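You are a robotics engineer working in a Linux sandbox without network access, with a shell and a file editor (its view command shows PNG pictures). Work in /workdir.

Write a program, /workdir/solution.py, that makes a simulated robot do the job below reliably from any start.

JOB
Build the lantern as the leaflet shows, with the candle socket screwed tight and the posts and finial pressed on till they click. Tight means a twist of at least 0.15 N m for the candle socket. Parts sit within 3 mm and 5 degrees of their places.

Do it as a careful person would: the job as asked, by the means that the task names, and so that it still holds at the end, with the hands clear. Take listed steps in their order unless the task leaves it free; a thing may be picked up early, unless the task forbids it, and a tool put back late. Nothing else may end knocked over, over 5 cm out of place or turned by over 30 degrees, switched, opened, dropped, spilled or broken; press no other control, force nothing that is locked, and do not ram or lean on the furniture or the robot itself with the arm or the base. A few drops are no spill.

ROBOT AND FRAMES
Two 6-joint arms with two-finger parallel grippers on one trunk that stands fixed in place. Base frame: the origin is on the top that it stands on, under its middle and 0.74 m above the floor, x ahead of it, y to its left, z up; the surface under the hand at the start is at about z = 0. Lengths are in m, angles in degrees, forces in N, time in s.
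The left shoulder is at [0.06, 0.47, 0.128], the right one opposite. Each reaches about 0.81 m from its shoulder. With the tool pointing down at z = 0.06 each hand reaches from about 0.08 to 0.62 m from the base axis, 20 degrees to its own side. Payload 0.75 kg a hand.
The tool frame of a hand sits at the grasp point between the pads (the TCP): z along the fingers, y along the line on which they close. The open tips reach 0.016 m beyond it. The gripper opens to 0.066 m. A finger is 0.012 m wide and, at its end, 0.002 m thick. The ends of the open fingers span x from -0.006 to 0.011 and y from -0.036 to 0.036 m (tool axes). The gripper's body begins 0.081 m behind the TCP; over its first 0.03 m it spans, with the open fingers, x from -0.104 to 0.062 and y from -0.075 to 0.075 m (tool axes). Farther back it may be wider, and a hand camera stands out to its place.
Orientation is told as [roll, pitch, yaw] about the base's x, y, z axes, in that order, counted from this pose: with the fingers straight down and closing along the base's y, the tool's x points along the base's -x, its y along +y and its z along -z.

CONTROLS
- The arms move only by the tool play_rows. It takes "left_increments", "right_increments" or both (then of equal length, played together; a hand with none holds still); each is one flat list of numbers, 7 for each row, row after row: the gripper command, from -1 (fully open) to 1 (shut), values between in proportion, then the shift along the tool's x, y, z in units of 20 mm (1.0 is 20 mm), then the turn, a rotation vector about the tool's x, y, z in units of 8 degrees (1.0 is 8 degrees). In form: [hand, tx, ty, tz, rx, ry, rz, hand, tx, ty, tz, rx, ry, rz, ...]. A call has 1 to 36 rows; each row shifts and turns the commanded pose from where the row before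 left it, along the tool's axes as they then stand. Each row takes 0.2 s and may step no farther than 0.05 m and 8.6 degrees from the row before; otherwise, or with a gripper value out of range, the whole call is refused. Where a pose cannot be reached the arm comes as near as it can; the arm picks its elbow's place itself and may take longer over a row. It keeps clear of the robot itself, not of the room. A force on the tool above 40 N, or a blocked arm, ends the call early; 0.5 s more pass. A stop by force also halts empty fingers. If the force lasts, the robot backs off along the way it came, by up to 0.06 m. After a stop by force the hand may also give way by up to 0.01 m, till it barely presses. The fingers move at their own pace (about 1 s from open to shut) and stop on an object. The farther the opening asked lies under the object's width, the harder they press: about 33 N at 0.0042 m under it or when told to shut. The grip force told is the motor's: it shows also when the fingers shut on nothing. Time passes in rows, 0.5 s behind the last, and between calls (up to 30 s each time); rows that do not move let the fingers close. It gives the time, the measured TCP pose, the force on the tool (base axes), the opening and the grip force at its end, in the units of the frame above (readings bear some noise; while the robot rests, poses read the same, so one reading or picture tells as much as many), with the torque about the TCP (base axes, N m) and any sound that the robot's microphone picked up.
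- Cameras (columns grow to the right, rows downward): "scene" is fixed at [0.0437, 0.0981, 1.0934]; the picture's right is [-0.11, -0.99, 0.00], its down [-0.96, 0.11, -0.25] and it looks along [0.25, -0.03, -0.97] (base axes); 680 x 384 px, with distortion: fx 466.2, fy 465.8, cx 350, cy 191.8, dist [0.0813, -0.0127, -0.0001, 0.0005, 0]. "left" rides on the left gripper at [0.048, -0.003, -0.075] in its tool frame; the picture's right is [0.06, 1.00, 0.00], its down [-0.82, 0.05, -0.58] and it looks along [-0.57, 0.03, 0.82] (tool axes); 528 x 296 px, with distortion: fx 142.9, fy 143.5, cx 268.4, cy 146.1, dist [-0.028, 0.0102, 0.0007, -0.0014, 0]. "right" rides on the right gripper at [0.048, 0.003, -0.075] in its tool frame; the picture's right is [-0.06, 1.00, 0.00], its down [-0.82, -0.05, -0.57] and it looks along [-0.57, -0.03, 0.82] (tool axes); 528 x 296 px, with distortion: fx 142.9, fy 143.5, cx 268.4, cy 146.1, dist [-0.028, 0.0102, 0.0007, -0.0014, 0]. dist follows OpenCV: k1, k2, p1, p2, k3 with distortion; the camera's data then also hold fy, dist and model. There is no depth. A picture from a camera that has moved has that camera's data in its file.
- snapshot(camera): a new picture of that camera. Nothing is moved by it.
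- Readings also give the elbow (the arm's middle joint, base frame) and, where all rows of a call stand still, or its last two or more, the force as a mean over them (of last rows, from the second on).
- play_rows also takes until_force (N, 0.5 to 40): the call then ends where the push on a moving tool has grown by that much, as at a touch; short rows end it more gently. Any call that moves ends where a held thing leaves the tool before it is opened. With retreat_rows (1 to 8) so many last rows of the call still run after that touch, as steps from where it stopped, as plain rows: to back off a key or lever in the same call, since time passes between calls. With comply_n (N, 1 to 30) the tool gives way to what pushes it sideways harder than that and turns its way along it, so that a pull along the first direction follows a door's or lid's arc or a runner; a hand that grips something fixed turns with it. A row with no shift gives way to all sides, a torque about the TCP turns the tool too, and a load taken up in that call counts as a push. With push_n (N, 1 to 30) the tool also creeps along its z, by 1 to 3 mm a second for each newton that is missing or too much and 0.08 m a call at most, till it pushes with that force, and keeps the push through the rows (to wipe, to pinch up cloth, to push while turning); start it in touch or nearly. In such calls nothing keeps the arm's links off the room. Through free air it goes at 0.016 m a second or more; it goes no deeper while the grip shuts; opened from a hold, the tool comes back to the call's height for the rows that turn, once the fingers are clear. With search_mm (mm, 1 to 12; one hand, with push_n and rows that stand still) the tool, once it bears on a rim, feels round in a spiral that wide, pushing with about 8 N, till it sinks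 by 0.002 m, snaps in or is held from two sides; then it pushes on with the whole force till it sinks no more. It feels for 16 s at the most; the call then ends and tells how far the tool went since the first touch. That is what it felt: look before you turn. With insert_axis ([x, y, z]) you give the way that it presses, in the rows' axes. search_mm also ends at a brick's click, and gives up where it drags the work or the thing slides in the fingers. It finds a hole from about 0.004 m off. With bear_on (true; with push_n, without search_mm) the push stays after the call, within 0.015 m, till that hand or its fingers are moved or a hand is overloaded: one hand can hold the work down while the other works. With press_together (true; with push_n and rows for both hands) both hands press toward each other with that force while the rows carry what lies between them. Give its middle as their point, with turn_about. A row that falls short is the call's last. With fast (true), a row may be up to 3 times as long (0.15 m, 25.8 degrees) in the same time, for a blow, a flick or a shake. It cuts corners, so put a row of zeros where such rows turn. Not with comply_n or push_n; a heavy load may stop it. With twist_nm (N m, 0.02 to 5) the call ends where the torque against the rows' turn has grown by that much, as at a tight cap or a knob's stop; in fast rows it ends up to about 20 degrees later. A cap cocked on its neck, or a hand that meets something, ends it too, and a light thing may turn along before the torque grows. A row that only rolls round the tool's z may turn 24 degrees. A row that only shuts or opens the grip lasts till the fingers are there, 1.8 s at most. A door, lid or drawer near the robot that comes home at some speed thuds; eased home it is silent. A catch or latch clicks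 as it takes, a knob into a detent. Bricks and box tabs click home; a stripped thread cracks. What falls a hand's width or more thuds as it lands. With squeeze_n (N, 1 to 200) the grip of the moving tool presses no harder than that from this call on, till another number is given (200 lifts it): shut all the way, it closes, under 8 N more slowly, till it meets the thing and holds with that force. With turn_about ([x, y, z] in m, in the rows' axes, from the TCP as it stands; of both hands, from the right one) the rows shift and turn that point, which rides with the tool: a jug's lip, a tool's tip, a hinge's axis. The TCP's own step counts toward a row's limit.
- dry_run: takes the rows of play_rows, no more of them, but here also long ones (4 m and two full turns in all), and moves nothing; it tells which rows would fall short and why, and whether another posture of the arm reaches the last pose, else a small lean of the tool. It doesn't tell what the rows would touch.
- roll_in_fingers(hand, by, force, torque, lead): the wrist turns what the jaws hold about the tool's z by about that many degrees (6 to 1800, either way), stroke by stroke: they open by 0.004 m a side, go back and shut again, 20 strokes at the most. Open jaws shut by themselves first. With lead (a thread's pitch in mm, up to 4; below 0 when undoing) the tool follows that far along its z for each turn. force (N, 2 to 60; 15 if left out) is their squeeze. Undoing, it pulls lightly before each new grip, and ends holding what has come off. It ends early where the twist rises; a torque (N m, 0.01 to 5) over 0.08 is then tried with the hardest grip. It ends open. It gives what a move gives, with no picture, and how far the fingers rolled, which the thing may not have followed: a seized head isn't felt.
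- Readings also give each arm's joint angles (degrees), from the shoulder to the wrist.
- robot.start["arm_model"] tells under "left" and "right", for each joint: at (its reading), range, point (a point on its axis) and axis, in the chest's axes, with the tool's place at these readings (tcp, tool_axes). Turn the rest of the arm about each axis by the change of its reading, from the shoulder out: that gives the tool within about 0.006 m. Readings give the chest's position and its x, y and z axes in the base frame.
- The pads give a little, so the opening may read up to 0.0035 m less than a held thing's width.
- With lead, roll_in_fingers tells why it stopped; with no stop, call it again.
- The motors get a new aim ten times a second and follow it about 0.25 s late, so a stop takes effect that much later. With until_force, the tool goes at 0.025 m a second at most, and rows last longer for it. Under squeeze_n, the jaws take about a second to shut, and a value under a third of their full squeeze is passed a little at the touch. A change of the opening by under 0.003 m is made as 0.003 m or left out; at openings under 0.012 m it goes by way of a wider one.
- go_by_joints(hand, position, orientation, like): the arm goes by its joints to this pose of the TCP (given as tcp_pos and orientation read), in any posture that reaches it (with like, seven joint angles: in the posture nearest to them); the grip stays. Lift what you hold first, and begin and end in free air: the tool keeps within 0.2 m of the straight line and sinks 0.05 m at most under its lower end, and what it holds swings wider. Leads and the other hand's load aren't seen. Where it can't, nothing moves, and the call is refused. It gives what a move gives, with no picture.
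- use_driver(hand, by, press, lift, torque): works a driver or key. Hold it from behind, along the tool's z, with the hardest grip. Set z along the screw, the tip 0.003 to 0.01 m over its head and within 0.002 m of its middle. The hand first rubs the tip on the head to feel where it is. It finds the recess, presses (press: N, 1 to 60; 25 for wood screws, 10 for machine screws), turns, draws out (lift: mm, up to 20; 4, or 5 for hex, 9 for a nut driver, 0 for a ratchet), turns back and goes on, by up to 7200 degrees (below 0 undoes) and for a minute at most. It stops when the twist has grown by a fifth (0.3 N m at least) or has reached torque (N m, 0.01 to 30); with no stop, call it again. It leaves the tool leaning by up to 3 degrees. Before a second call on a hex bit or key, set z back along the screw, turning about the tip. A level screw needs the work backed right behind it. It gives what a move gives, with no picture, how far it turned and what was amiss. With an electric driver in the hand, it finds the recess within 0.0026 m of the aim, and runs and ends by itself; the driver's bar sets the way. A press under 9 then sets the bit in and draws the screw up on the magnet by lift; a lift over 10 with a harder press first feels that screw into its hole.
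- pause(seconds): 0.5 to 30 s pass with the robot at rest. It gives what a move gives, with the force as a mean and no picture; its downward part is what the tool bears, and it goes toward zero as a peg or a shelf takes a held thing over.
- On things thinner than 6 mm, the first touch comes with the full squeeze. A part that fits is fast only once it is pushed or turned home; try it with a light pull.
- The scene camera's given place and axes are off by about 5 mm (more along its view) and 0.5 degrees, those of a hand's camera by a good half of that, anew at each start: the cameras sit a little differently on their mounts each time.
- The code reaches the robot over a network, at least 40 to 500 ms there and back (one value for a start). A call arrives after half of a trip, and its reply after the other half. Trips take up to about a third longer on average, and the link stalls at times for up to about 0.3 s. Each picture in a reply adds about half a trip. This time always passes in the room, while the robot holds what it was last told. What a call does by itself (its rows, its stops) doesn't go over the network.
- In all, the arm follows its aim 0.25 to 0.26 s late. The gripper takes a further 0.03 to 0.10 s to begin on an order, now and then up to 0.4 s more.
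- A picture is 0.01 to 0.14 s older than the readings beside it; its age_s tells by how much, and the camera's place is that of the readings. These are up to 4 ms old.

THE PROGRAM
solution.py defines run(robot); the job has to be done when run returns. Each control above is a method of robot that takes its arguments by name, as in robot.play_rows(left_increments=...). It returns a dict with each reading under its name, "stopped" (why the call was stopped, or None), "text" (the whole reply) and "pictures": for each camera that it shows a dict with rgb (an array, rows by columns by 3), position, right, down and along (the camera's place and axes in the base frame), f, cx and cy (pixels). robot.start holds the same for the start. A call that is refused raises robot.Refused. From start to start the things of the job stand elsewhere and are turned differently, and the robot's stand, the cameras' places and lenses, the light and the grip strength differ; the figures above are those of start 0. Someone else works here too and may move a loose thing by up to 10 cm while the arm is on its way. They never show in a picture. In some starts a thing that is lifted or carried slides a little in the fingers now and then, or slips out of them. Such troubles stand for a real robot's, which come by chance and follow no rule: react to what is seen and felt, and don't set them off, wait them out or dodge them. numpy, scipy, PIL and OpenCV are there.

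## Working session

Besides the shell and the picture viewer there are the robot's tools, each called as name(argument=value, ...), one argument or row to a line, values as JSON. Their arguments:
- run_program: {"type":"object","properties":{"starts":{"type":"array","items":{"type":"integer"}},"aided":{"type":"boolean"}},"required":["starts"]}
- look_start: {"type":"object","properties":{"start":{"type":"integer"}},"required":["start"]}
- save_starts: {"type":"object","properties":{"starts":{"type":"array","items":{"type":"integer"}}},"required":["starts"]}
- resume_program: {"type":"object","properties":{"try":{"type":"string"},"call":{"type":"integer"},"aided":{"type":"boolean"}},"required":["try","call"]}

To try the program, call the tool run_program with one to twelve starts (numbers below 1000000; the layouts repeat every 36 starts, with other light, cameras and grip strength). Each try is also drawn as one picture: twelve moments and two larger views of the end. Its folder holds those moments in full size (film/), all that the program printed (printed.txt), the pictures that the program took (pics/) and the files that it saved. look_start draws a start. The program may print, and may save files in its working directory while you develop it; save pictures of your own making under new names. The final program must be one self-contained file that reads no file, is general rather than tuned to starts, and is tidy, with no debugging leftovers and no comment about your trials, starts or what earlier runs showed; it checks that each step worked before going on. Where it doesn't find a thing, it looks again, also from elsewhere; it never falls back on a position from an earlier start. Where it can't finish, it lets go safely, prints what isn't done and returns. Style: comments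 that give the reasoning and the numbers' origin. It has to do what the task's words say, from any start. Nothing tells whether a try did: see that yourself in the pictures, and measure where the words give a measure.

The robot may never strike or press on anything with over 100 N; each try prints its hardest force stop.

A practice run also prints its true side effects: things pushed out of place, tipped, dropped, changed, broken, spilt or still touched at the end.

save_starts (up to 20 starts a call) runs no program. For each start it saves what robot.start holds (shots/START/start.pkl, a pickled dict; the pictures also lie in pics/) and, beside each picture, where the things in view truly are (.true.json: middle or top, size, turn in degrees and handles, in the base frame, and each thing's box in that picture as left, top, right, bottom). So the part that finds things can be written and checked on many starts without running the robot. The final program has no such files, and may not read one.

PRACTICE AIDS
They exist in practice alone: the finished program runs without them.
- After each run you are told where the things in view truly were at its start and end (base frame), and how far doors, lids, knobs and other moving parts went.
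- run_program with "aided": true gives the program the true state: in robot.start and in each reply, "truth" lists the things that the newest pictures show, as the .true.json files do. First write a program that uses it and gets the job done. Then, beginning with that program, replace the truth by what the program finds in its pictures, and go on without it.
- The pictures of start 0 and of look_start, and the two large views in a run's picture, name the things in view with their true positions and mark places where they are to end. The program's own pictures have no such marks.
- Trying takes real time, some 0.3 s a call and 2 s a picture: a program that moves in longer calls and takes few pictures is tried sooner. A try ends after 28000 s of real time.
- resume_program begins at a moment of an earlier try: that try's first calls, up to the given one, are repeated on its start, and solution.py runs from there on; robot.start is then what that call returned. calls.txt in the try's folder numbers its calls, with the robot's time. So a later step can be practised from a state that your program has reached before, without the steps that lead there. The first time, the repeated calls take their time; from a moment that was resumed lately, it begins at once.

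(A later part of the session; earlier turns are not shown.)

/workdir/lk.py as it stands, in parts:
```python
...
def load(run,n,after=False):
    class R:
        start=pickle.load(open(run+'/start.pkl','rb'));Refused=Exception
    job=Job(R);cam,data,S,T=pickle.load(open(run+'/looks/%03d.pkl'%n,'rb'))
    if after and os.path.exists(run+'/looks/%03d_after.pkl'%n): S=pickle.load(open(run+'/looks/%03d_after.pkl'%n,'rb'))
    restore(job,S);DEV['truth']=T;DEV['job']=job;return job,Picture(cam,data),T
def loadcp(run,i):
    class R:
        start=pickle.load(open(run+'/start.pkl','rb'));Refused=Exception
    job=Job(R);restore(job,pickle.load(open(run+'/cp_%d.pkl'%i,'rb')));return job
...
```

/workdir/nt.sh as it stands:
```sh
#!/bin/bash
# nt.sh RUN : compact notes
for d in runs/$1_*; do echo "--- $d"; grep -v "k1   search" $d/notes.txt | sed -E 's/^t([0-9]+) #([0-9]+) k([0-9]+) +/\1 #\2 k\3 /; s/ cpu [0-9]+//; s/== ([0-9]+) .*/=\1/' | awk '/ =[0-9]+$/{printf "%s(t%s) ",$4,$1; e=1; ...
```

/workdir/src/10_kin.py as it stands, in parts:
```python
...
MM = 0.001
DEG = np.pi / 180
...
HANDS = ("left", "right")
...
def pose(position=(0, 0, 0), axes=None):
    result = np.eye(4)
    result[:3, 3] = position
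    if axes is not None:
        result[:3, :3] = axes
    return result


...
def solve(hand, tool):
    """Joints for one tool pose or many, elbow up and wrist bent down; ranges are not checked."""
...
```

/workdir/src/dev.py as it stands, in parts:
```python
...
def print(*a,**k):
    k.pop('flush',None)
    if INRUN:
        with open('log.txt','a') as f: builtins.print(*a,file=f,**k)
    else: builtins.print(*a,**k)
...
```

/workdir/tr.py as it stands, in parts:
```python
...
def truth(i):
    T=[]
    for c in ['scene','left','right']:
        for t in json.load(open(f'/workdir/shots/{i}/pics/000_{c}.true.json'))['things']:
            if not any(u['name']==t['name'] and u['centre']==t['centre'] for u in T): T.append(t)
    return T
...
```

run_program(
  starts=[3,6,7,8,11,12,13,15],
  aided=true,
)

```text
start 3: the program ran to its end; ended at 52 s after 17 calls; force stops 6, the hardest at 45 N; side effects: none; picture: runs/023_start3/film.png
truly, at the start (base frame, m): lantern base middle [0.236, 0.179, 0.026], turned -143.0 degrees; drip dish middle [0.458, 0.213, 0.006], turned 100.0 degrees; lantern candle middle [0.169, 0.612, 0.031], turned -101.0 degrees; blue pane middle [0.272, -0.033, 0.072], turned -76.0 degrees; yellow pane middle [0.359, -0.012, 0.072], turned -76.0 degrees; red pane middle [0.315, -0.022, 0.072], turned -76.0 degrees; green pane middle [0.225, -0.044, 0.072], turned -76.0 degrees; top frame middle [0.417, -0.224, 0.007], turned -28.0 degrees; tin roof middle [0.095, -0.216, 0.04], turned 97.0 degrees; candle socket middle [0.275, 0.489, 0.015], turned -158.0 degrees; grooved post middle [0.444, 0.469, 0.088], turned -101.0 degrees; grooved post middle [0.433, 0.414, 0.088], turned -101.0 degrees; grooved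 post middle [0.423, 0.359, 0.088], turned -101.0 degrees; grooved post middle [0.412, 0.304, 0.088], turned -101.0 degrees; roof finial middle [0.176, 0.335, 0.013], turned 92.0 degrees; tack tin middle [0.64, -0.35, 0.146], turned -90.0 degrees
truly, at the end (base frame, m): lantern base middle [0.236, 0.179, 0.026], turned -143.0 degrees; drip dish middle [0.458, 0.213, 0.006], turned 100.0 degrees; lantern candle middle [0.169, 0.612, 0.031], turned -101.0 degrees; blue pane middle [0.272, -0.033, 0.072], turned -76.0 degrees; yellow pane middle [0.359, -0.012, 0.072], turned -76.0 degrees; red pane middle [0.315, -0.022, 0.072], turned -76.0 degrees; green pane middle [0.225, -0.044, 0.072], turned -76.0 degrees; top frame middle [0.417, -0.224, 0.007], turned -28.0 degrees; tin roof middle [0.095, -0.216, 0.04], turned 97.0 degrees; candle socket middle [0.275, 0.489, 0.015], turned -158.0 degrees; grooved post middle [0.444, 0.469, 0.088], turned -101.0 degrees; grooved post middle [0.433, 0.414, 0.088], turned -101.0 degrees; grooved post middle [0.423, 0.359, 0.088], turned -101.0 degrees; grooved post middle [0.412, 0.304, 0.088], turned -101.0 degrees; roof finial middle [0.176, 0.335, 0.013], turned 92.0 degrees; post holder middle [0.428, 0.387, 0.012], turned -101.0 degrees
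GAVE UP finding the parts

start 6: the program ran to its end; ended at 955 s after 458 calls; force stops 0; side effects: none; picture: runs/023_start6/film.png
truly, at the start (base frame, m): lantern base middle [0.337, 0.153, 0.026], turned 93.0 degrees; drip dish middle [0.365, 0.291, 0.006], turned -8.0 degrees; lantern candle middle [0.155, 0.171, 0.031], turned -89.0 degrees; blue pane middle [0.153, -0.029, 0.072], turned -81.0 degrees; yellow pane middle [0.242, -0.015, 0.072], turned -81.0 degrees; red pane middle [0.198, -0.022, 0.072], turned -81.0 degrees; green pane middle [0.106, -0.037, 0.072], turned -81.0 degrees; top frame middle [0.456, -0.283, 0.007], turned -162.0 degrees; tin roof middle [0.184, -0.271, 0.04], turned -123.0 degrees; candle socket middle [0.199, 0.087, 0.015], turned -75.0 degrees; grooved post middle [0.257, 0.524, 0.088], turned -95.0 degrees; grooved post middle [0.252, 0.468, 0.088], turned -95.0 degrees; grooved post middle [0.247, 0.412, 0.088], turned -95.0 degrees; grooved post middle [0.242, 0.357, 0.088], turned -95.0 degrees; roof finial middle [0.211, 0.23, 0.013], turned -71.0 degrees; tack tin middle [0.64, -0.35, 0.146], turned -90.0 degrees
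truly, at the end (base frame, m): lantern base middle [0.336, 0.154, 0.026], turned 93.0 degrees; yellow pane middle [0.34, 0.1, 0.1], turned 3.0 degrees; red pane middle [0.28, 0.15, 0.1], turned -87.0 degrees; top frame middle [0.337, 0.155, 0.173], turned -177.0 degrees; tin roof middle [0.338, 0.154, 0.209], turned 3.0 degrees; grooved post middle [0.278, 0.206, 0.1], turned -177.0 degrees; grooved post middle [0.394, 0.102, 0.1], turned -177.0 degrees; grooved post middle [0.284, 0.097, 0.1], turned -177.0 degrees; roof finial middle [0.338, 0.154, 0.254], turned 121.0 degrees; post holder middle [0.248, 0.441, 0.012], turned -95.0 degrees

start 7: the program ran to its end; ended at 976 s after 369 calls; force stops 0; side effects: none; picture: runs/023_start7/film.png
truly, at the start (base frame, m): lantern base middle [0.122, 0.179, 0.026], turned 118.0 degrees; drip dish middle [0.262, 0.605, 0.006], turned 75.0 degrees; lantern candle middle [0.103, 0.331, 0.031], turned -4.0 degrees; blue pane middle [0.156, -0.094, 0.072], turned -91.0 degrees; yellow pane middle [0.246, -0.096, 0.072], turned -91.0 degrees; red pane middle [0.201, -0.095, 0.072], turned -91.0 degrees; green pane middle [0.108, -0.094, 0.072], turned -91.0 degrees; top frame middle [0.387, -0.238, 0.007], turned -88.0 degrees; tin roof middle [0.14, -0.287, 0.04], turned 49.0 degrees; candle socket middle [0.37, 0.303, 0.015], turned 48.0 degrees; grooved post middle [0.295, 0.454, 0.088], turned -90.0 degrees; grooved post middle [0.295, 0.398, 0.088], turned -90.0 degrees; grooved post middle [0.295, 0.342, 0.088], turned -90.0 degrees; grooved post middle [0.295, 0.286, 0.088], turned -90.0 degrees; roof finial middle [0.407, 0.414, 0.013], turned -111.0 degrees; tack tin middle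 [0.59, -0.4, 0.146], turned -90.0 degrees
truly, at the end (base frame, m): lantern base middle [0.371, 0.512, 0.048], turned 177.0 degrees; drip dish middle [0.371, 0.513, 0.064], turned 16.0 degrees; lantern candle middle [0.372, 0.513, 0.109], turned 81.0 degrees; blue pane middle [0.156, -0.094, 0.072], turned -91.0 degrees; yellow pane middle [0.246, -0.096, 0.072], turned -91.0 degrees; red pane middle [0.201, -0.095, 0.072], turned -91.0 degrees; green pane middle [0.108, -0.094, 0.072], turned -91.0 degrees; top frame middle [0.387, -0.238, 0.007], turned -88.0 degrees; tin roof middle [0.14, -0.287, 0.04], turned 49.0 degrees; candle socket middle [0.371, 0.512, 0.079], turned 67.0 degrees; grooved post middle [0.314, 0.46, 0.122], turned -93.0 degrees; grooved post middle [0.381, 0.562, 0.012], turned 8.0 degrees; grooved post middle [0.457, 0.49, 0.012], turned -158.0 degrees; grooved post middle [0.409, 0.408, 0.089], turned -56.0 degrees; roof finial middle [0.448, 0.389, 0.013], turned 91.0 degrees; post holder middle [0.358, 0.453, 0.012], turned -62.0 degrees
GAVE UP the first post

start 8: the program ran to its end; ended at 957 s after 464 calls; force stops 0; side effects: none; picture: runs/023_start8/film.png
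truly, at the start (base frame, m): lantern base middle [0.207, 0.091, 0.026], turned 103.0 degrees; drip dish middle [0.455, 0.366, 0.006], turned -17.0 degrees; lantern candle middle [0.228, 0.223, 0.031], turned -176.0 degrees; blue pane middle [0.32, -0.131, 0.072], turned -105.0 degrees; yellow pane middle [0.407, -0.154, 0.072], turned -105.0 degrees; red pane middle [0.363, -0.142, 0.072], turned -105.0 degrees; green pane middle [0.273, -0.118, 0.072], turned -105.0 degrees; top frame middle [0.442, -0.394, 0.007], turned -81.0 degrees; tin roof middle [0.161, -0.308, 0.04], turned 64.0 degrees; candle socket middle [0.423, 0.206, 0.015], turned 62.0 degrees; grooved post middle [0.336, 0.428, 0.088], turned -92.0 degrees; grooved post middle [0.334, 0.372, 0.088], turned -92.0 degrees; grooved post middle [0.332, 0.316, 0.088], turned -92.0 degrees; grooved post middle [0.33, 0.26, 0.088], turned -92.0 degrees; roof finial middle [0.189, 0.281, 0.013], turned -108.0 degrees; pane holder middle [0.34, -0.136, 0.017], turned -105.0 degrees
truly, at the end (base frame, m): lantern base middle [0.205, 0.093, 0.026], turned 101.0 degrees; red pane middle [0.151, 0.084, 0.1], turned -79.0 degrees; top frame middle [0.206, 0.094, 0.173], turned -79.0 degrees; tin roof middle [0.207, 0.094, 0.209], turned 11.0 degrees; grooved post middle [0.27, 0.05, 0.1], turned -169.0 degrees; grooved post middle [0.162, 0.029, 0.1], turned -169.0 degrees; grooved post middle [0.141, 0.137, 0.1], turned -169.0 degrees; roof finial middle [0.207, 0.094, 0.254], turned 128.0 degrees; post holder middle [0.331, 0.345, 0.012], turned -92.0 degrees; tack tin middle [0.64, -0.45, 0.146], turned -90.0 degrees

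start 11: the program ran to its end; ended at 1302 s after 594 calls; force stops 0; side effects: none; picture: runs/023_start11/film.png
truly, at the start (base frame, m): lantern base middle [0.179, 0.058, 0.026], turned 4.0 degrees; drip dish middle [0.377, 0.516, 0.006], turned 171.0 degrees; lantern candle middle [0.394, 0.022, 0.031], turned -50.0 degrees; blue pane middle [0.142, -0.099, 0.072], turned -89.0 degrees; yellow pane middle [0.232, -0.098, 0.072], turned -89.0 degrees; red pane middle [0.187, -0.098, 0.072], turned -89.0 degrees; green pane middle [0.094, -0.1, 0.072], turned -89.0 degrees; top frame middle [0.41, -0.382, 0.007], turned 83.0 degrees; tin roof middle [0.213, -0.269, 0.04], turned 13.0 degrees; candle socket middle [0.319, -0.076, 0.015], turned -100.0 degrees; grooved post middle [0.299, 0.398, 0.088], turned -98.0 degrees; grooved post middle [0.291, 0.343, 0.088], turned -98.0 degrees; grooved post middle [0.283, 0.287, 0.088], turned -98.0 degrees; grooved post middle [0.275, 0.232, 0.088], turned -98.0 degrees; roof finial middle [0.13, 0.197, 0.013], turned 157.0 degrees; pane holder middle [0.163, -0.099, 0.017], turned -89.0 degrees
truly, at the end (base frame, m): lantern base middle [0.178, 0.06, 0.026], turned 4.0 degrees; drip dish middle [0.177, 0.059, 0.042], turned 90.0 degrees; lantern candle middle [0.178, 0.06, 0.087], turned -80.0 degrees; blue pane middle [0.233, 0.062, 0.1], turned -86.0 degrees; yellow pane middle [0.231, -0.098, 0.072], turned -90.0 degrees; red pane middle [0.124, 0.055, 0.1], turned -86.0 degrees; green pane middle [0.175, 0.114, 0.1], turned 4.0 degrees; top frame middle [0.41, -0.382, 0.007], turned 83.0 degrees; tin roof middle [0.213, -0.269, 0.04], turned 13.0 degrees; candle socket middle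 [0.178, 0.06, 0.057], turned -10.0 degrees; grooved post middle [0.236, 0.008, 0.1], turned -176.0 degrees; grooved post middle [0.126, 0.001, 0.1], turned -176.0 degrees; grooved post middle [0.229, 0.118, 0.1], turned -176.0 degrees; grooved post middle [0.119, 0.111, 0.1], turned -176.0 degrees; roof finial middle [0.13, 0.197, 0.013], turned 157.0 degrees; glue tin middle [0.64, 0.53, 0.159], turned -90.0 degrees
GAVE UP the red and yellow panes

start 12: the program ran to its end; ended at 1044 s after 481 calls; force stops 0; side effects: none; picture: runs/023_start12/film.png
truly, at the start (base frame, m): lantern base middle [0.295, 0.062, 0.026], turned 5.0 degrees; drip dish middle [0.142, -0.018, 0.006], turned 100.0 degrees; lantern candle middle [0.379, 0.338, 0.031], turned -30.0 degrees; blue pane middle [0.254, -0.134, 0.072], turned -90.0 degrees; yellow pane middle [0.344, -0.134, 0.072], turned -90.0 degrees; red pane middle [0.299, -0.134, 0.072], turned -90.0 degrees; green pane middle [0.206, -0.134, 0.072], turned -90.0 degrees; top frame middle [0.456, -0.177, 0.007], turned 179.0 degrees; tin roof middle [0.194, -0.271, 0.04], turned -95.0 degrees; candle socket middle [0.427, -0.037, 0.015], turned 158.0 degrees; grooved post middle [0.257, 0.409, 0.088], turned -91.0 degrees; grooved post middle [0.256, 0.353, 0.088], turned -91.0 degrees; grooved post middle [0.255, 0.297, 0.088], turned -91.0 degrees; grooved post middle [0.254, 0.241, 0.088], turned -91.0 degrees; roof finial middle [0.43, 0.097, 0.013], turned -26.0 degrees; pane holder middle [0.275, -0.134, 0.017], turned -90.0 degrees
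truly, at the end (base frame, m): lantern base middle [0.295, 0.062, 0.026], turned 5.0 degrees; red pane middle [0.241, 0.059, 0.1], turned -85.0 degrees; top frame middle [0.296, 0.063, 0.173], turned -85.0 degrees; tin roof middle [0.297, 0.062, 0.209], turned 5.0 degrees; grooved post middle [0.354, 0.012, 0.1], turned -175.0 degrees; grooved post middle [0.245, 0.003, 0.1], turned -175.0 degrees; grooved post middle [0.235, 0.112, 0.1], turned -85.0 degrees; roof finial middle [0.297, 0.062, 0.254], turned -174.0 degrees; post holder middle [0.254, 0.326, 0.012], turned -91.0 degrees; tack tin middle [0.64, -0.45, 0.146], turned -90.0 degrees

start 13: the program ran to its end; ended at 1014 s after 464 calls; force stops 0; side effects: none; picture: runs/023_start13/film.png
truly, at the start (base frame, m): lantern base middle [0.309, 0.018, 0.026], turned 15.0 degrees; drip dish middle [0.059, 0.132, 0.006], turned -10.0 degrees; lantern candle middle [0.162, 0.022, 0.031], turned -99.0 degrees; blue pane middle [0.273, -0.157, 0.072], turned -93.0 degrees; yellow pane middle [0.363, -0.161, 0.072], turned -93.0 degrees; red pane middle [0.318, -0.159, 0.072], turned -93.0 degrees; green pane middle [0.225, -0.155, 0.072], turned -93.0 degrees; top frame middle [0.382, -0.398, 0.007], turned -16.0 degrees; tin roof middle [0.087, -0.268, 0.04], turned -126.0 degrees; candle socket middle [0.373, 0.286, 0.015], turned 37.0 degrees; grooved post middle [0.296, 0.341, 0.088], turned -104.0 degrees; grooved post middle [0.282, 0.286, 0.088], turned -104.0 degrees; grooved post middle [0.269, 0.232, 0.088], turned -104.0 degrees; grooved post middle [0.256, 0.178, 0.088], turned -104.0 degrees; roof finial middle [0.371, 0.383, 0.013], turned 59.0 degrees; post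 holder middle [0.276, 0.259, 0.012], turned -104.0 degrees
truly, at the end (base frame, m): lantern base middle [0.308, 0.019, 0.026], turned 14.0 degrees; yellow pane middle [0.255, 0.005, 0.1], turned -76.0 degrees; top frame middle [0.309, 0.019, 0.173], turned 104.0 degrees; tin roof middle [0.31, 0.018, 0.209], turned -166.0 degrees; grooved post middle [0.375, -0.021, 0.1], turned -165.0 degrees; grooved post middle [0.269, -0.048, 0.1], turned -165.0 degrees; grooved post middle [0.241, 0.058, 0.1], turned -166.0 degrees; roof finial middle [0.31, 0.018, 0.254], turned 94.0 degrees; tack tin middle [0.59, -0.5, 0.146], turned -90.0 degrees; glue tin middle [0.59, 0.48, 0.159], turned -90.0 degrees

start 15: the program ran to its end; ended at 1195 s after 522 calls; force stops 2, the hardest at 51 N; side effects: none; picture: runs/023_start15/film.png
truly, at the start (base frame, m): lantern base middle [0.291, 0.06, 0.026], turned -83.0 degrees; drip dish middle [0.219, 0.241, 0.006], turned -52.0 degrees; lantern candle middle [0.451, 0.236, 0.031], turned 165.0 degrees; blue pane middle [0.236, -0.161, 0.072], turned -71.0 degrees; yellow pane middle [0.321, -0.132, 0.072], turned -71.0 degrees; red pane middle [0.278, -0.147, 0.072], turned -71.0 degrees; green pane middle [0.19, -0.177, 0.072], turned -71.0 degrees; top frame middle [0.477, -0.275, 0.007], turned -102.0 degrees; tin roof middle [0.23, -0.341, 0.04], turned -20.0 degrees; candle socket middle [0.428, 0.169, 0.015], turned 34.0 degrees; grooved post middle [0.315, 0.386, 0.088], turned -80.0 degrees; grooved post middle [0.324, 0.331, 0.088], turned -80.0 degrees; grooved post middle [0.333, 0.276, 0.088], turned -80.0 degrees; grooved post middle [0.343, 0.22, 0.088], turned -80.0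 degrees; roof finial middle [0.104, 0.312, 0.013], turned -16.0 degrees; post holder middle [0.329, 0.303, 0.012], turned -80.0 degrees
truly, at the end (base frame, m): lantern base middle [0.216, 0.084, 0.026], turned -98.0 degrees; drip dish middle [0.216, 0.084, 0.042], turned -68.0 degrees; lantern candle middle [0.215, 0.085, 0.087], turned 121.0 degrees; blue pane middle [0.27, 0.076, 0.1], turned -99.0 degrees; yellow pane middle [0.207, 0.031, 0.1], turned 172.0 degrees; red pane middle [0.162, 0.092, 0.1], turned -99.0 degrees; green pane middle [0.224, 0.138, 0.1], turned -8.0 degrees; top frame middle [0.236, -0.541, 0.007], turned -100.0 degrees; tin roof middle [0.23, -0.341, 0.04], turned -20.0 degrees; candle socket middle [0.216, 0.084, 0.057], turned 14.0 degrees; grooved post middle [0.262, 0.022, 0.1], turned 171.0 degrees; grooved post middle [0.278, 0.131, 0.1], turned 172.0 degrees; grooved post middle [0.169, 0.147, 0.1], turned -98.0 degrees; grooved post middle [0.153, 0.038, 0.1], turned -98.0 degrees; roof finial middle [0.104, 0.312, 0.013], turned -16.0 degrees; tack tin middle [0.64, -0.45, 0.146], turned -90.0 degrees
GAVE UP the top frame
```

```bash
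cd /workdir; ./nt.sh 023 | cut -c1-150 | awk '/^---/{n=0} {if(n++<16)print}'
```

```text
--- runs/023_start11
=0(t113) =1(t142) =2(t269) =3(t306) =4(t355) =5(t409) 
453 #211 k73 short 15.4
463 #220 k77 short 15.2
=6(t484) =7(t526) =8(t631) 
688 #348 k128 TROUBLE the rack is not where it was 
714 #358 k132 search rack scene k132 True m0.57 err -1 2s
982 #469 k191 TROUBLE the rack is nowhere to be seen regrip
993 #474 k194 TROUBLE the rack is not where it was 
1016 #482 k198 search rack scene k198 True m0.60 err -1 2s
1282 #586 k257 TROUBLE the rack is nowhere to be seen regrip
1293 #591 k260 GAVE UP the red and yellow panes

--- runs/023_start12
=0(t118) 
125 #32 k15 TROUBLE the dish is not where it was 
=1(t157) 
186 #65 k28 SET socket on None lean 20
=2(t355) =3(t395) =4(t451) =5(t510) =6(t563) =7(t614) =8(t729) 
741 #335 k118 TROUBLE the rack is not where it was 
=9(t871) =10(t918) =11(t960) =12(t1026) 
--- runs/023_start13
=0(t110) =1(t147) 
169 #58 k23 #58 t169 l r7  F[ 0 -2 -1] w2.7 row 6 (left hand): held thing left tool 
169 #58 k23 TROUBLE a move was cut short: stopped in row 6 (left hand): the held thing left the tool; the commanded pose is now the measured one 
=2(t346) =3(t390) =4(t430) =5(t485) =6(t527) =7(t586) =8(t694) 
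703 #313 k114 TROUBLE the rack is not where it was 
=9(t832) =10(t892) =11(t947) =12(t1004) 
--- runs/023_start15
=0(t119) =1(t155) 
180 #56 k23 SET socket on None lean 9
=2(t339) =3(t382) =4(t431) =5(t485) =6(t533) =7(t586) =8(t714) =9(t843) 
880 #396 k139 TRUE MOVE base [-78.  23.  12.] -16.0
880 #397 k140 TROUBLE the base is not where it was 
894 #400 k141 #400 t894 l r8  F[-1  6  1] w65.9 row 7 (left hand): force on tool passed its limit at 51 N (readings are from after stop) 
894 #400 k141 TROUBLE a move was cut short: stopped in row 7 (left hand): the force on the tool passed its limit at 51 N (the readings are from after 
894 #401 k142 TRUE MOVE base [  5.  -1. -12.] 0.0
894 #401 k142 search base scene k142 True m0.28 err 2 4s
894 #401 k142 SET frame on None lean 25
918 #406 k142 #406 t918 r r8  F[-2  0  4] w32.0 row 7 (right hand): force on tool passed its limit at 48 N (readings are from after stop) 
918 #406 k142 short 16.9
926 #412 k144 TROUBLE the frame is not where it was 
1178 #514 k205 TROUBLE the frame is nowhere to be seen regrip
1187 #519 k208 GAVE UP the top frame
--- runs/023_start3
36 #3 k1 #3 t36 r r9  F[-2  0 -1] w66.0 row 8 (right hand): force on tool passed its limit at 40 N (readings are from after stop) 
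36 #3 k1 TROUBLE a move was cut short: stopped in row 8 (right hand): the force on the tool passed its limit at 40 N (the readings are from after the 
39 #6 k3 #6 t39 r r5  F[-3  1 -1] w66.0 row 4 (right hand): force on tool passed its limit at 40 N (readings are from after stop) 
39 #6 k3 TROUBLE a move was cut short: stopped in row 4 (right hand): the force on the tool passed its limit at 40 N (the readings are from after the 
43 #9 k5 #9 t43 r r4  F[-2 -1  0] w66.0 row 4 (right hand): force on tool passed its limit at 40 N (readings are from after stop) 
43 #9 k5 TROUBLE a move was cut short: stopped in row 4 (right hand): the force on the tool passed its limit at 40 N (the readings are from after the 
46 #12 k7 #12 t46 r r4  F[ 0 -2  2] w66.0 row 4 (right hand): force on tool passed its limit at 43 N (readings are from after stop) 
46 #12 k7 TROUBLE a move was cut short: stopped in row 4 (right hand): the force on the tool passed its limit at 43 N (the readings are from after the
50 #15 k9 #15 t50 r r4  F[ 2 -2  0] w66.0 row 4 (right hand): force on tool passed its limit at 45 N (readings are from after stop) 
50 #15 k9 GAVE UP finding the parts
52 #16 k9 #16 t52 r r5  F[ 1 -2  1] w66.0 row 5 (right hand): force on tool passed its limit at 42 N (readings are from after stop) 

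--- runs/023_start6
=0(t99) =1(t133) =2(t298) =3(t345) =4(t393) =5(t440) =6(t485) =7(t542) =8(t645) =9(t762) =10(t815) =11(t878) =12(t944) 
--- runs/023_start7
=0(t132) =1(t187) 
206 #64 k24 TROUBLE the socket is not where it was 
247 #79 k29 SET socket on None lean -10
=2(t413) =3(t459) 
504 #194 k63 short 17.0
530 #212 k69 TROUBLE the post 4 does not click 
532 #214 k70 TRUE MOVE base [-23.  33.  27.] 0.0
543 #218 k72 TRUE MOVE base [101.  38.   6.] -1.0
543 #219 k73 TROUBLE the base is not where it was regrip
552 #223 k75 TRUE MOVE base [ 47. 324.  98.] -279.0
552 #223 k75 TRUE MOVE holder [63. 83.  0.] 28.0
718 #283 k114 TROUBLE the base is nowhere to be seen 
740 #288 k117 TRUE MOVE base [ -41. -317. -105.] 279.0
740 #289 k118 TROUBLE the base is not where it was regrip
754 #293 k120 TRUE MOVE base [ 29. 312. 101.] -282.0
--- runs/023_start8
=0(t111) =1(t142) 
180 #64 k28 short 12.6
=2(t295) 
295 #107 k38 TRUE MOVE base [-3.  2.  0.] -2.0
=3(t336) =4(t378) =5(t434) =6(t483) 
534 #239 k86 short 15.7
=7(t555) =8(t663) =9(t766) =10(t832) =11(t889) =12(t946) 
```

```bash
cd /workdir && export OMP_NUM_THREADS=1 OPENBLAS_NUM_THREADS=1 && head -14 runs/023_start3/log.txt | cut -c1-150; grep "right_joint\|right_tcp\|right_orient\|^#\|stopped" runs/023_start3/texts.txt | head -16 | cut -c1-400; cat > t25.py <<'E'
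from lk import *
job,pic,T=load('runs/023_start3',1);w=job.world
print({h:(solve(h,job.arms.rest[h])/DEG).round() for h in HANDS},{h:(w.joints[h]/DEG).round() for h in HANDS})
E
python3 t25.py; python3 - <<'E'
import cv2,glob,numpy as np
f=sorted(glob.glob('/workdir/runs/023_start3/film/*'));print(f)
ims=[cv2.imread(f[i]) for i in (0,8)];print(ims[0].shape)
cv2.imwrite('/workdir/v/a.png',np.hstack([cv2.resize(i,(700,int(700*i.shape[0]/i.shape[1]))) for i in ims]))
E
```

```text
  search leaflet scene k1 True m0.68 err -1 1s
  search shelves scene k1 True m0.24 err -1 0s
  search base scene k1 True m0.72 err 6 4s
  search rack scene k1 True m0.43 err -1 29s
  search holder scene k1 True m0.35 err -1 15s
  search frame scene k1 True m0.77 err 11 4s
  search roof scene k1 True m0.77 err 12 4s
  search finial scene k1 True m0.62 err 12 3s
  search socket scene k1 True m0.58 err 15 4s
  search dish scene k1 False m0.00 err -1 1s
  search candle scene k1 True m0.66 err 14 1s
  #2 t33 l r9  F[5 1 5] w66.0  
  #3 t36 r r9  F[-2  0 -1] w66.0 row 8 (right hand): force on tool passed its limit at 40 N (readings are from after stop) 
  a move was cut short: stopped in row 8 (right hand): the force on the tool passed its limit at 40 N (the readings are from after the stop); the comm
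#2 play_rows
right_tcp_pos: [0.395, -0.4688, 0.2024]
right_orientation: [0.0, 1.2, 0.1]
right_joint angles: [0.2, -3.6, 0.0, 99.2, 0.0, 85.7, 0.1]
#3 play_rows
right_tcp_pos: [0.2806, -0.5616, 0.2794]
right_orientation: [4.0, 0.9, -22.7]
right_joint angles: [-25.8, -21.3, 0.0, 101.8, 4.0, 100.6, -2.4]
stopped in row 8 (right hand): the force on the tool passed its limit at 40 N (the readings are from after the stop); the commanded pose is now the measured one
#6 play_rows
right_tcp_pos: [0.2577, -0.5602, 0.2908]
right_orientation: [5.4, 0.7, -25.8]
right_joint angles: [-29.4, -25.0, 0.0, 102.6, 5.5, 103.4, -2.3]
stopped in row 4 (right hand): the force on the tool passed its limit at 40 N (the readings are from after the stop); the commanded pose is now the measured one
#9 play_rows
right_tcp_pos: [0.2453, -0.5615, 0.2957]
{'left': array([-20., -28., 103.,  -0., 105.,   0.]), 'right': array([-45., -28., 103.,   0., 105.,   0.])} {'left': array([ 27., -18.,  86.,  -0., 114.,  27.]), 'right': array([ 0., -4., 99., -0., 85.,  0.])}
['/workdir/runs/023_start3/film/00_0s.png', '/workdir/runs/023_start3/film/01_0s.png', '/workdir/runs/023_start3/film/02_33s.png', '/workdir/runs/023_start3/film/03_36s.png', '/workdir/runs/023_start3/film/04_37s.png', '/workdir/runs/023_start3/film/05_39s.png', '/workdir/runs/023_start3/film/06_43s.png', '/workdir/runs/023_start3/film/07_44s.png', '/workdir/runs/023_start3/film/08_47s.png', '/workdir/runs/023_start3/film/09_48s.png', '/workdir/runs/023_start3/film/10_52s.png', '/workdir/runs/023_start3/film/11_52s.png']
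(400, 640, 3)
```

View /workdir/v/a.png

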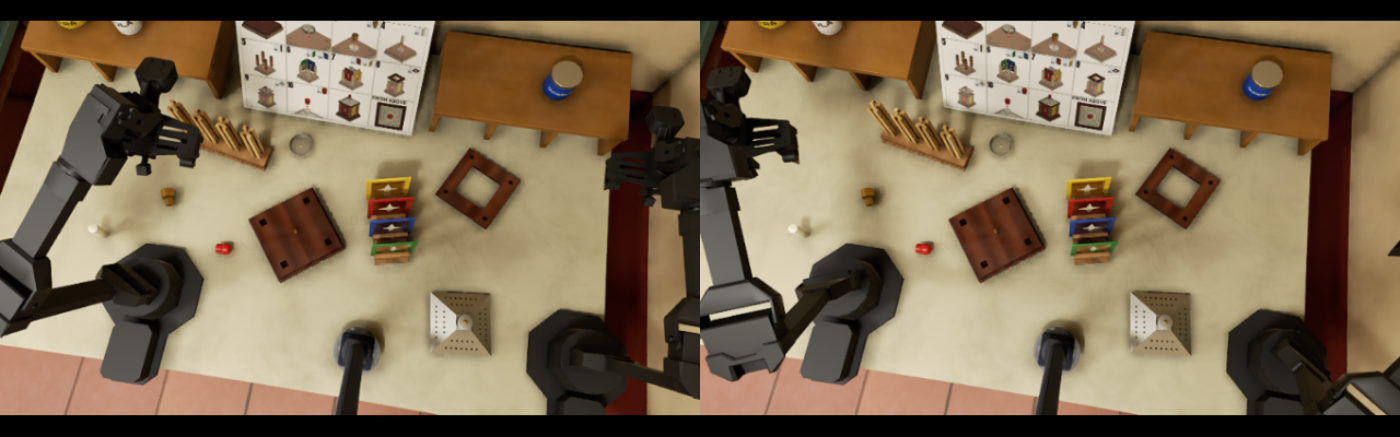

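```bash
cd /workdir && export OMP_NUM_THREADS=1 OPENBLAS_NUM_THREADS=1 && cat > t25.py <<'E'
from dev_env import *
out=[]
for i in range(36):
    T=truth(i);T=list(T.values()) if isinstance(T,dict) else T
    g=lambda n:next((np.round(t['centre'][:2],2).tolist() for t in T if t['name']==n),None)
    out.append((i,g('tack tin'),g('glue tin'),g('top frame') and g('top frame')[1],g('tin roof') and g('tin roof')[1]))
from collections import defaultdict
D=defaultdict(list)
for o in out: D[(o[1] or [0,None])[1] if o[1] else ('g',o[2] and o[2][1])].append((o[0],o[3],o[4]))
for k,v in D.items(): print(k,v)
E
python3 t25.py; for r in 023_start6 023_start7 023_start13 022_start0; do python3 - <<E
from lk import *
job=loadcp('runs/$r',0);w=job.world
print('$r',(w.pose(job.shelves)[:3,3]/MM).round(),(solve('right',job.arms.rest['right'])/DEG).round())
E
done
```

```text
('g', None) [(0, -0.31, -0.33), (1, -0.31, -0.31), (2, -0.3, -0.32), (4, -0.37, -0.26), (5, -0.4, -0.27), (8, -0.39, -0.31), (9, -0.34, -0.19), (11, -0.38, -0.27), (12, -0.18, -0.27), (13, -0.4, -0.27), (14, -0.33, -0.3), (15, -0.28, -0.34), (17, -0.31, -0.28), (18, -0.29, -0.24), (19, -0.32, -0.26), (21, -0.27, -0.3), (22, -0.4, -0.2), (23, -0.29, -0.2), (26, -0.33, -0.26), (27, -0.33, -0.26), (28, -0.43, -0.25), (29, -0.34, -0.29), (30, -0.27, -0.25), (31, -0.23, -0.25), (32, -0.29, -0.28), (33, -0.3, -0.28), (35, -0.35, -0.3)]
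-0.35 [(3, -0.22, -0.22), (6, -0.28, -0.27), (10, -0.02, -0.2), (20, -0.19, -0.21), (24, -0.23, -0.21), (25, -0.24, -0.21), (34, -0.3, -0.28)]
-0.4 [(7, -0.24, -0.29)]
-0.45 [(16, -0.25, -0.2)]
023_start6 [548. 167.  -0.] [-20. -28.  87.  -0.  80.   0.]
023_start7 [494. 125.  -0.] [-20. -28. 103.   0. 105.   0.]
023_start13 [495.  19.  -0.] [-20. -28. 103.   0. 105.   0.]
022_start0 [540.  69.  -0.] [-20. -28. 103.   0. 105.   0.]
```

```bash
cd /workdir && awk '/== 3 /{f=1} f' runs/023_start7/log.txt | cut -c1-165 | grep -v "^     err" | head -52
```

```text
== 3 the candle cpu 86
TAKE post 4 left lean 0 cost 0.0
  #172 t463 l r3  F[ 0 -1 -4] w36.0  
  #173 t467 l r20  F[ 0 -2  3] w36.0  
  #174 t469 l r5  F[0 1 1] w36.0  
  #175 t470 l r3  F[0 1 3] w36.0  
  look57 l holder:0.82(0.1 0.1d)E[-2.7 2.4 0.1] post4:0.83(0.2 0.2d)E[-3.8 2.5 -0.3]
  #177 t474 l r8 {'until_force': 10} F[1 0 5] w36.0  
   short 0.5
  look58 l post4:0.85(0.2 0.1d)E[-3.8 2.6 -0.2]
  #179 t476 l r3 {'squeeze_n': 200} F[ 2 -1  4] w22.0  
  #180 t478 l r5  F[ 1  0 -5] w22.0  
SET post 4 on base lean 0
  #182 t485 l r29  F[ 0 -1  3] w22.0  
  #183 t488 r r10  F[ -5 -10  -1] w66.1  
  look60 r base:0.66(0.1 0.0d)E[-1.1 0.8 -0.3] post4:0.58(9.8 4.0d)E[-2.7 4.1 2.1]
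  look61 l base:0.96(0.3 0.1d)E[-1.4 1.0 -0.3] post4:0.87(0.6 0.2d)E[-1.8 3.8 2.0]
  #186 t491 l r6  F[-2 -2  3] w22.0  
  look62 r base:0.64(0.2 0.1d)E[-1.3 1.2 -0.3] post4:0.63(0.3 0.0d)E[-3.0 3.7 1.1]
  look63 l base:0.84(0.1 0.1d)E[-1.3 1.3 -0.3] post4:0.87(0.2 0.1d)E[-2.3 3.8 1.1]
  #189 t494 l r5  F[ 0 -1  2] w22.0  
  #190 t496 l r5  F[2 0 1] w22.0  
  #191 t498 l r5  F[ 2 -1  1] w22.0  
  #192 t500 l r5  F[1 0 2] w22.0  
  #193 t502 l r9 {'until_force': 10} F[ 0  3 -2] w22.0 row 5 (left hand): force on tool changed by as much as was asked 
  #194 t504 l r6  F[-1 -2 24] w22.0  
   short 17.0
  #195 t505 l r4  F[-1 -1 -5] w22.0  
  #196 t507 l r5  F[ 2 -2  3] w22.0  
  look64 r base:0.66(0.1 0.2d)E[-1.4 1.2 -0.3] post4:0.59(2.3 1.3d)E[0.3 -0.9 0.3]
  look65 l base:0.89(0.1 0.1d)E[-1.3 1.1 -0.3] post4:0.86(0.3 0.3d)E[0.7 -1.1 0.2]
  #199 t510 l r5  F[2 0 2] w22.0  
  look66 r base:0.63(0.1 0.0d)E[-1.2 1.1 -0.3] post4:0.59(0.5 0.2d)E[-0.6 -0.8 0.2]
  look67 l base:0.84(0.1 0.1d)E[-1.3 1.1 -0.3] post4:0.89(0.1 0.2d)E[-0.2 -1.2 0.2]
  #202 t513 l r5  F[ 2 -2  4] w22.0  
  #203 t516 l r9 {'until_force': 10} F[ 2 -1 12] w22.0  
  #204 t517 l r4  F[ 0  0 16] w22.0  
   short 3.3
  look68 r base:0.62(0.2 0.0d)E[-1.2 1.3 -0.3] post4:0.76(0.8 0.4d)E[0.0 -1.5 0.2]
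  look69 l base:0.84(0.2 0.0d)E[-1.3 1.1 -0.3] post4:0.95(0.3 0.3d)E[0.5 -2.0 -0.4]
   astray 2.6 [2.0 -3.4 0.1]mm [-0.6 -0.4 0.0]d
  #207 t520 l r6  F[ 0  3 20] w22.0  
  #208 t522 l r6  F[ 0  3 21] w22.0  
  #209 t524 l r6  F[ 1  3 27] w22.0  
  #210 t526 l r6  F[ 1  0 28] w22.0  
  #211 t528 l r6  F[ 1 -4 31] w22.0  
  #212 t530 l r6  F[ 2  0 -3] w22.0  
  the post 4 does not click
TROUBLE the post 4 does not click 
  #213 t532 l r6  F[  1  -1 -14] w22.4  
   TRUE MOVE base [-23.  33.  27.] 0.0
  search base scene k70 False m0.00 err -1 1s
```

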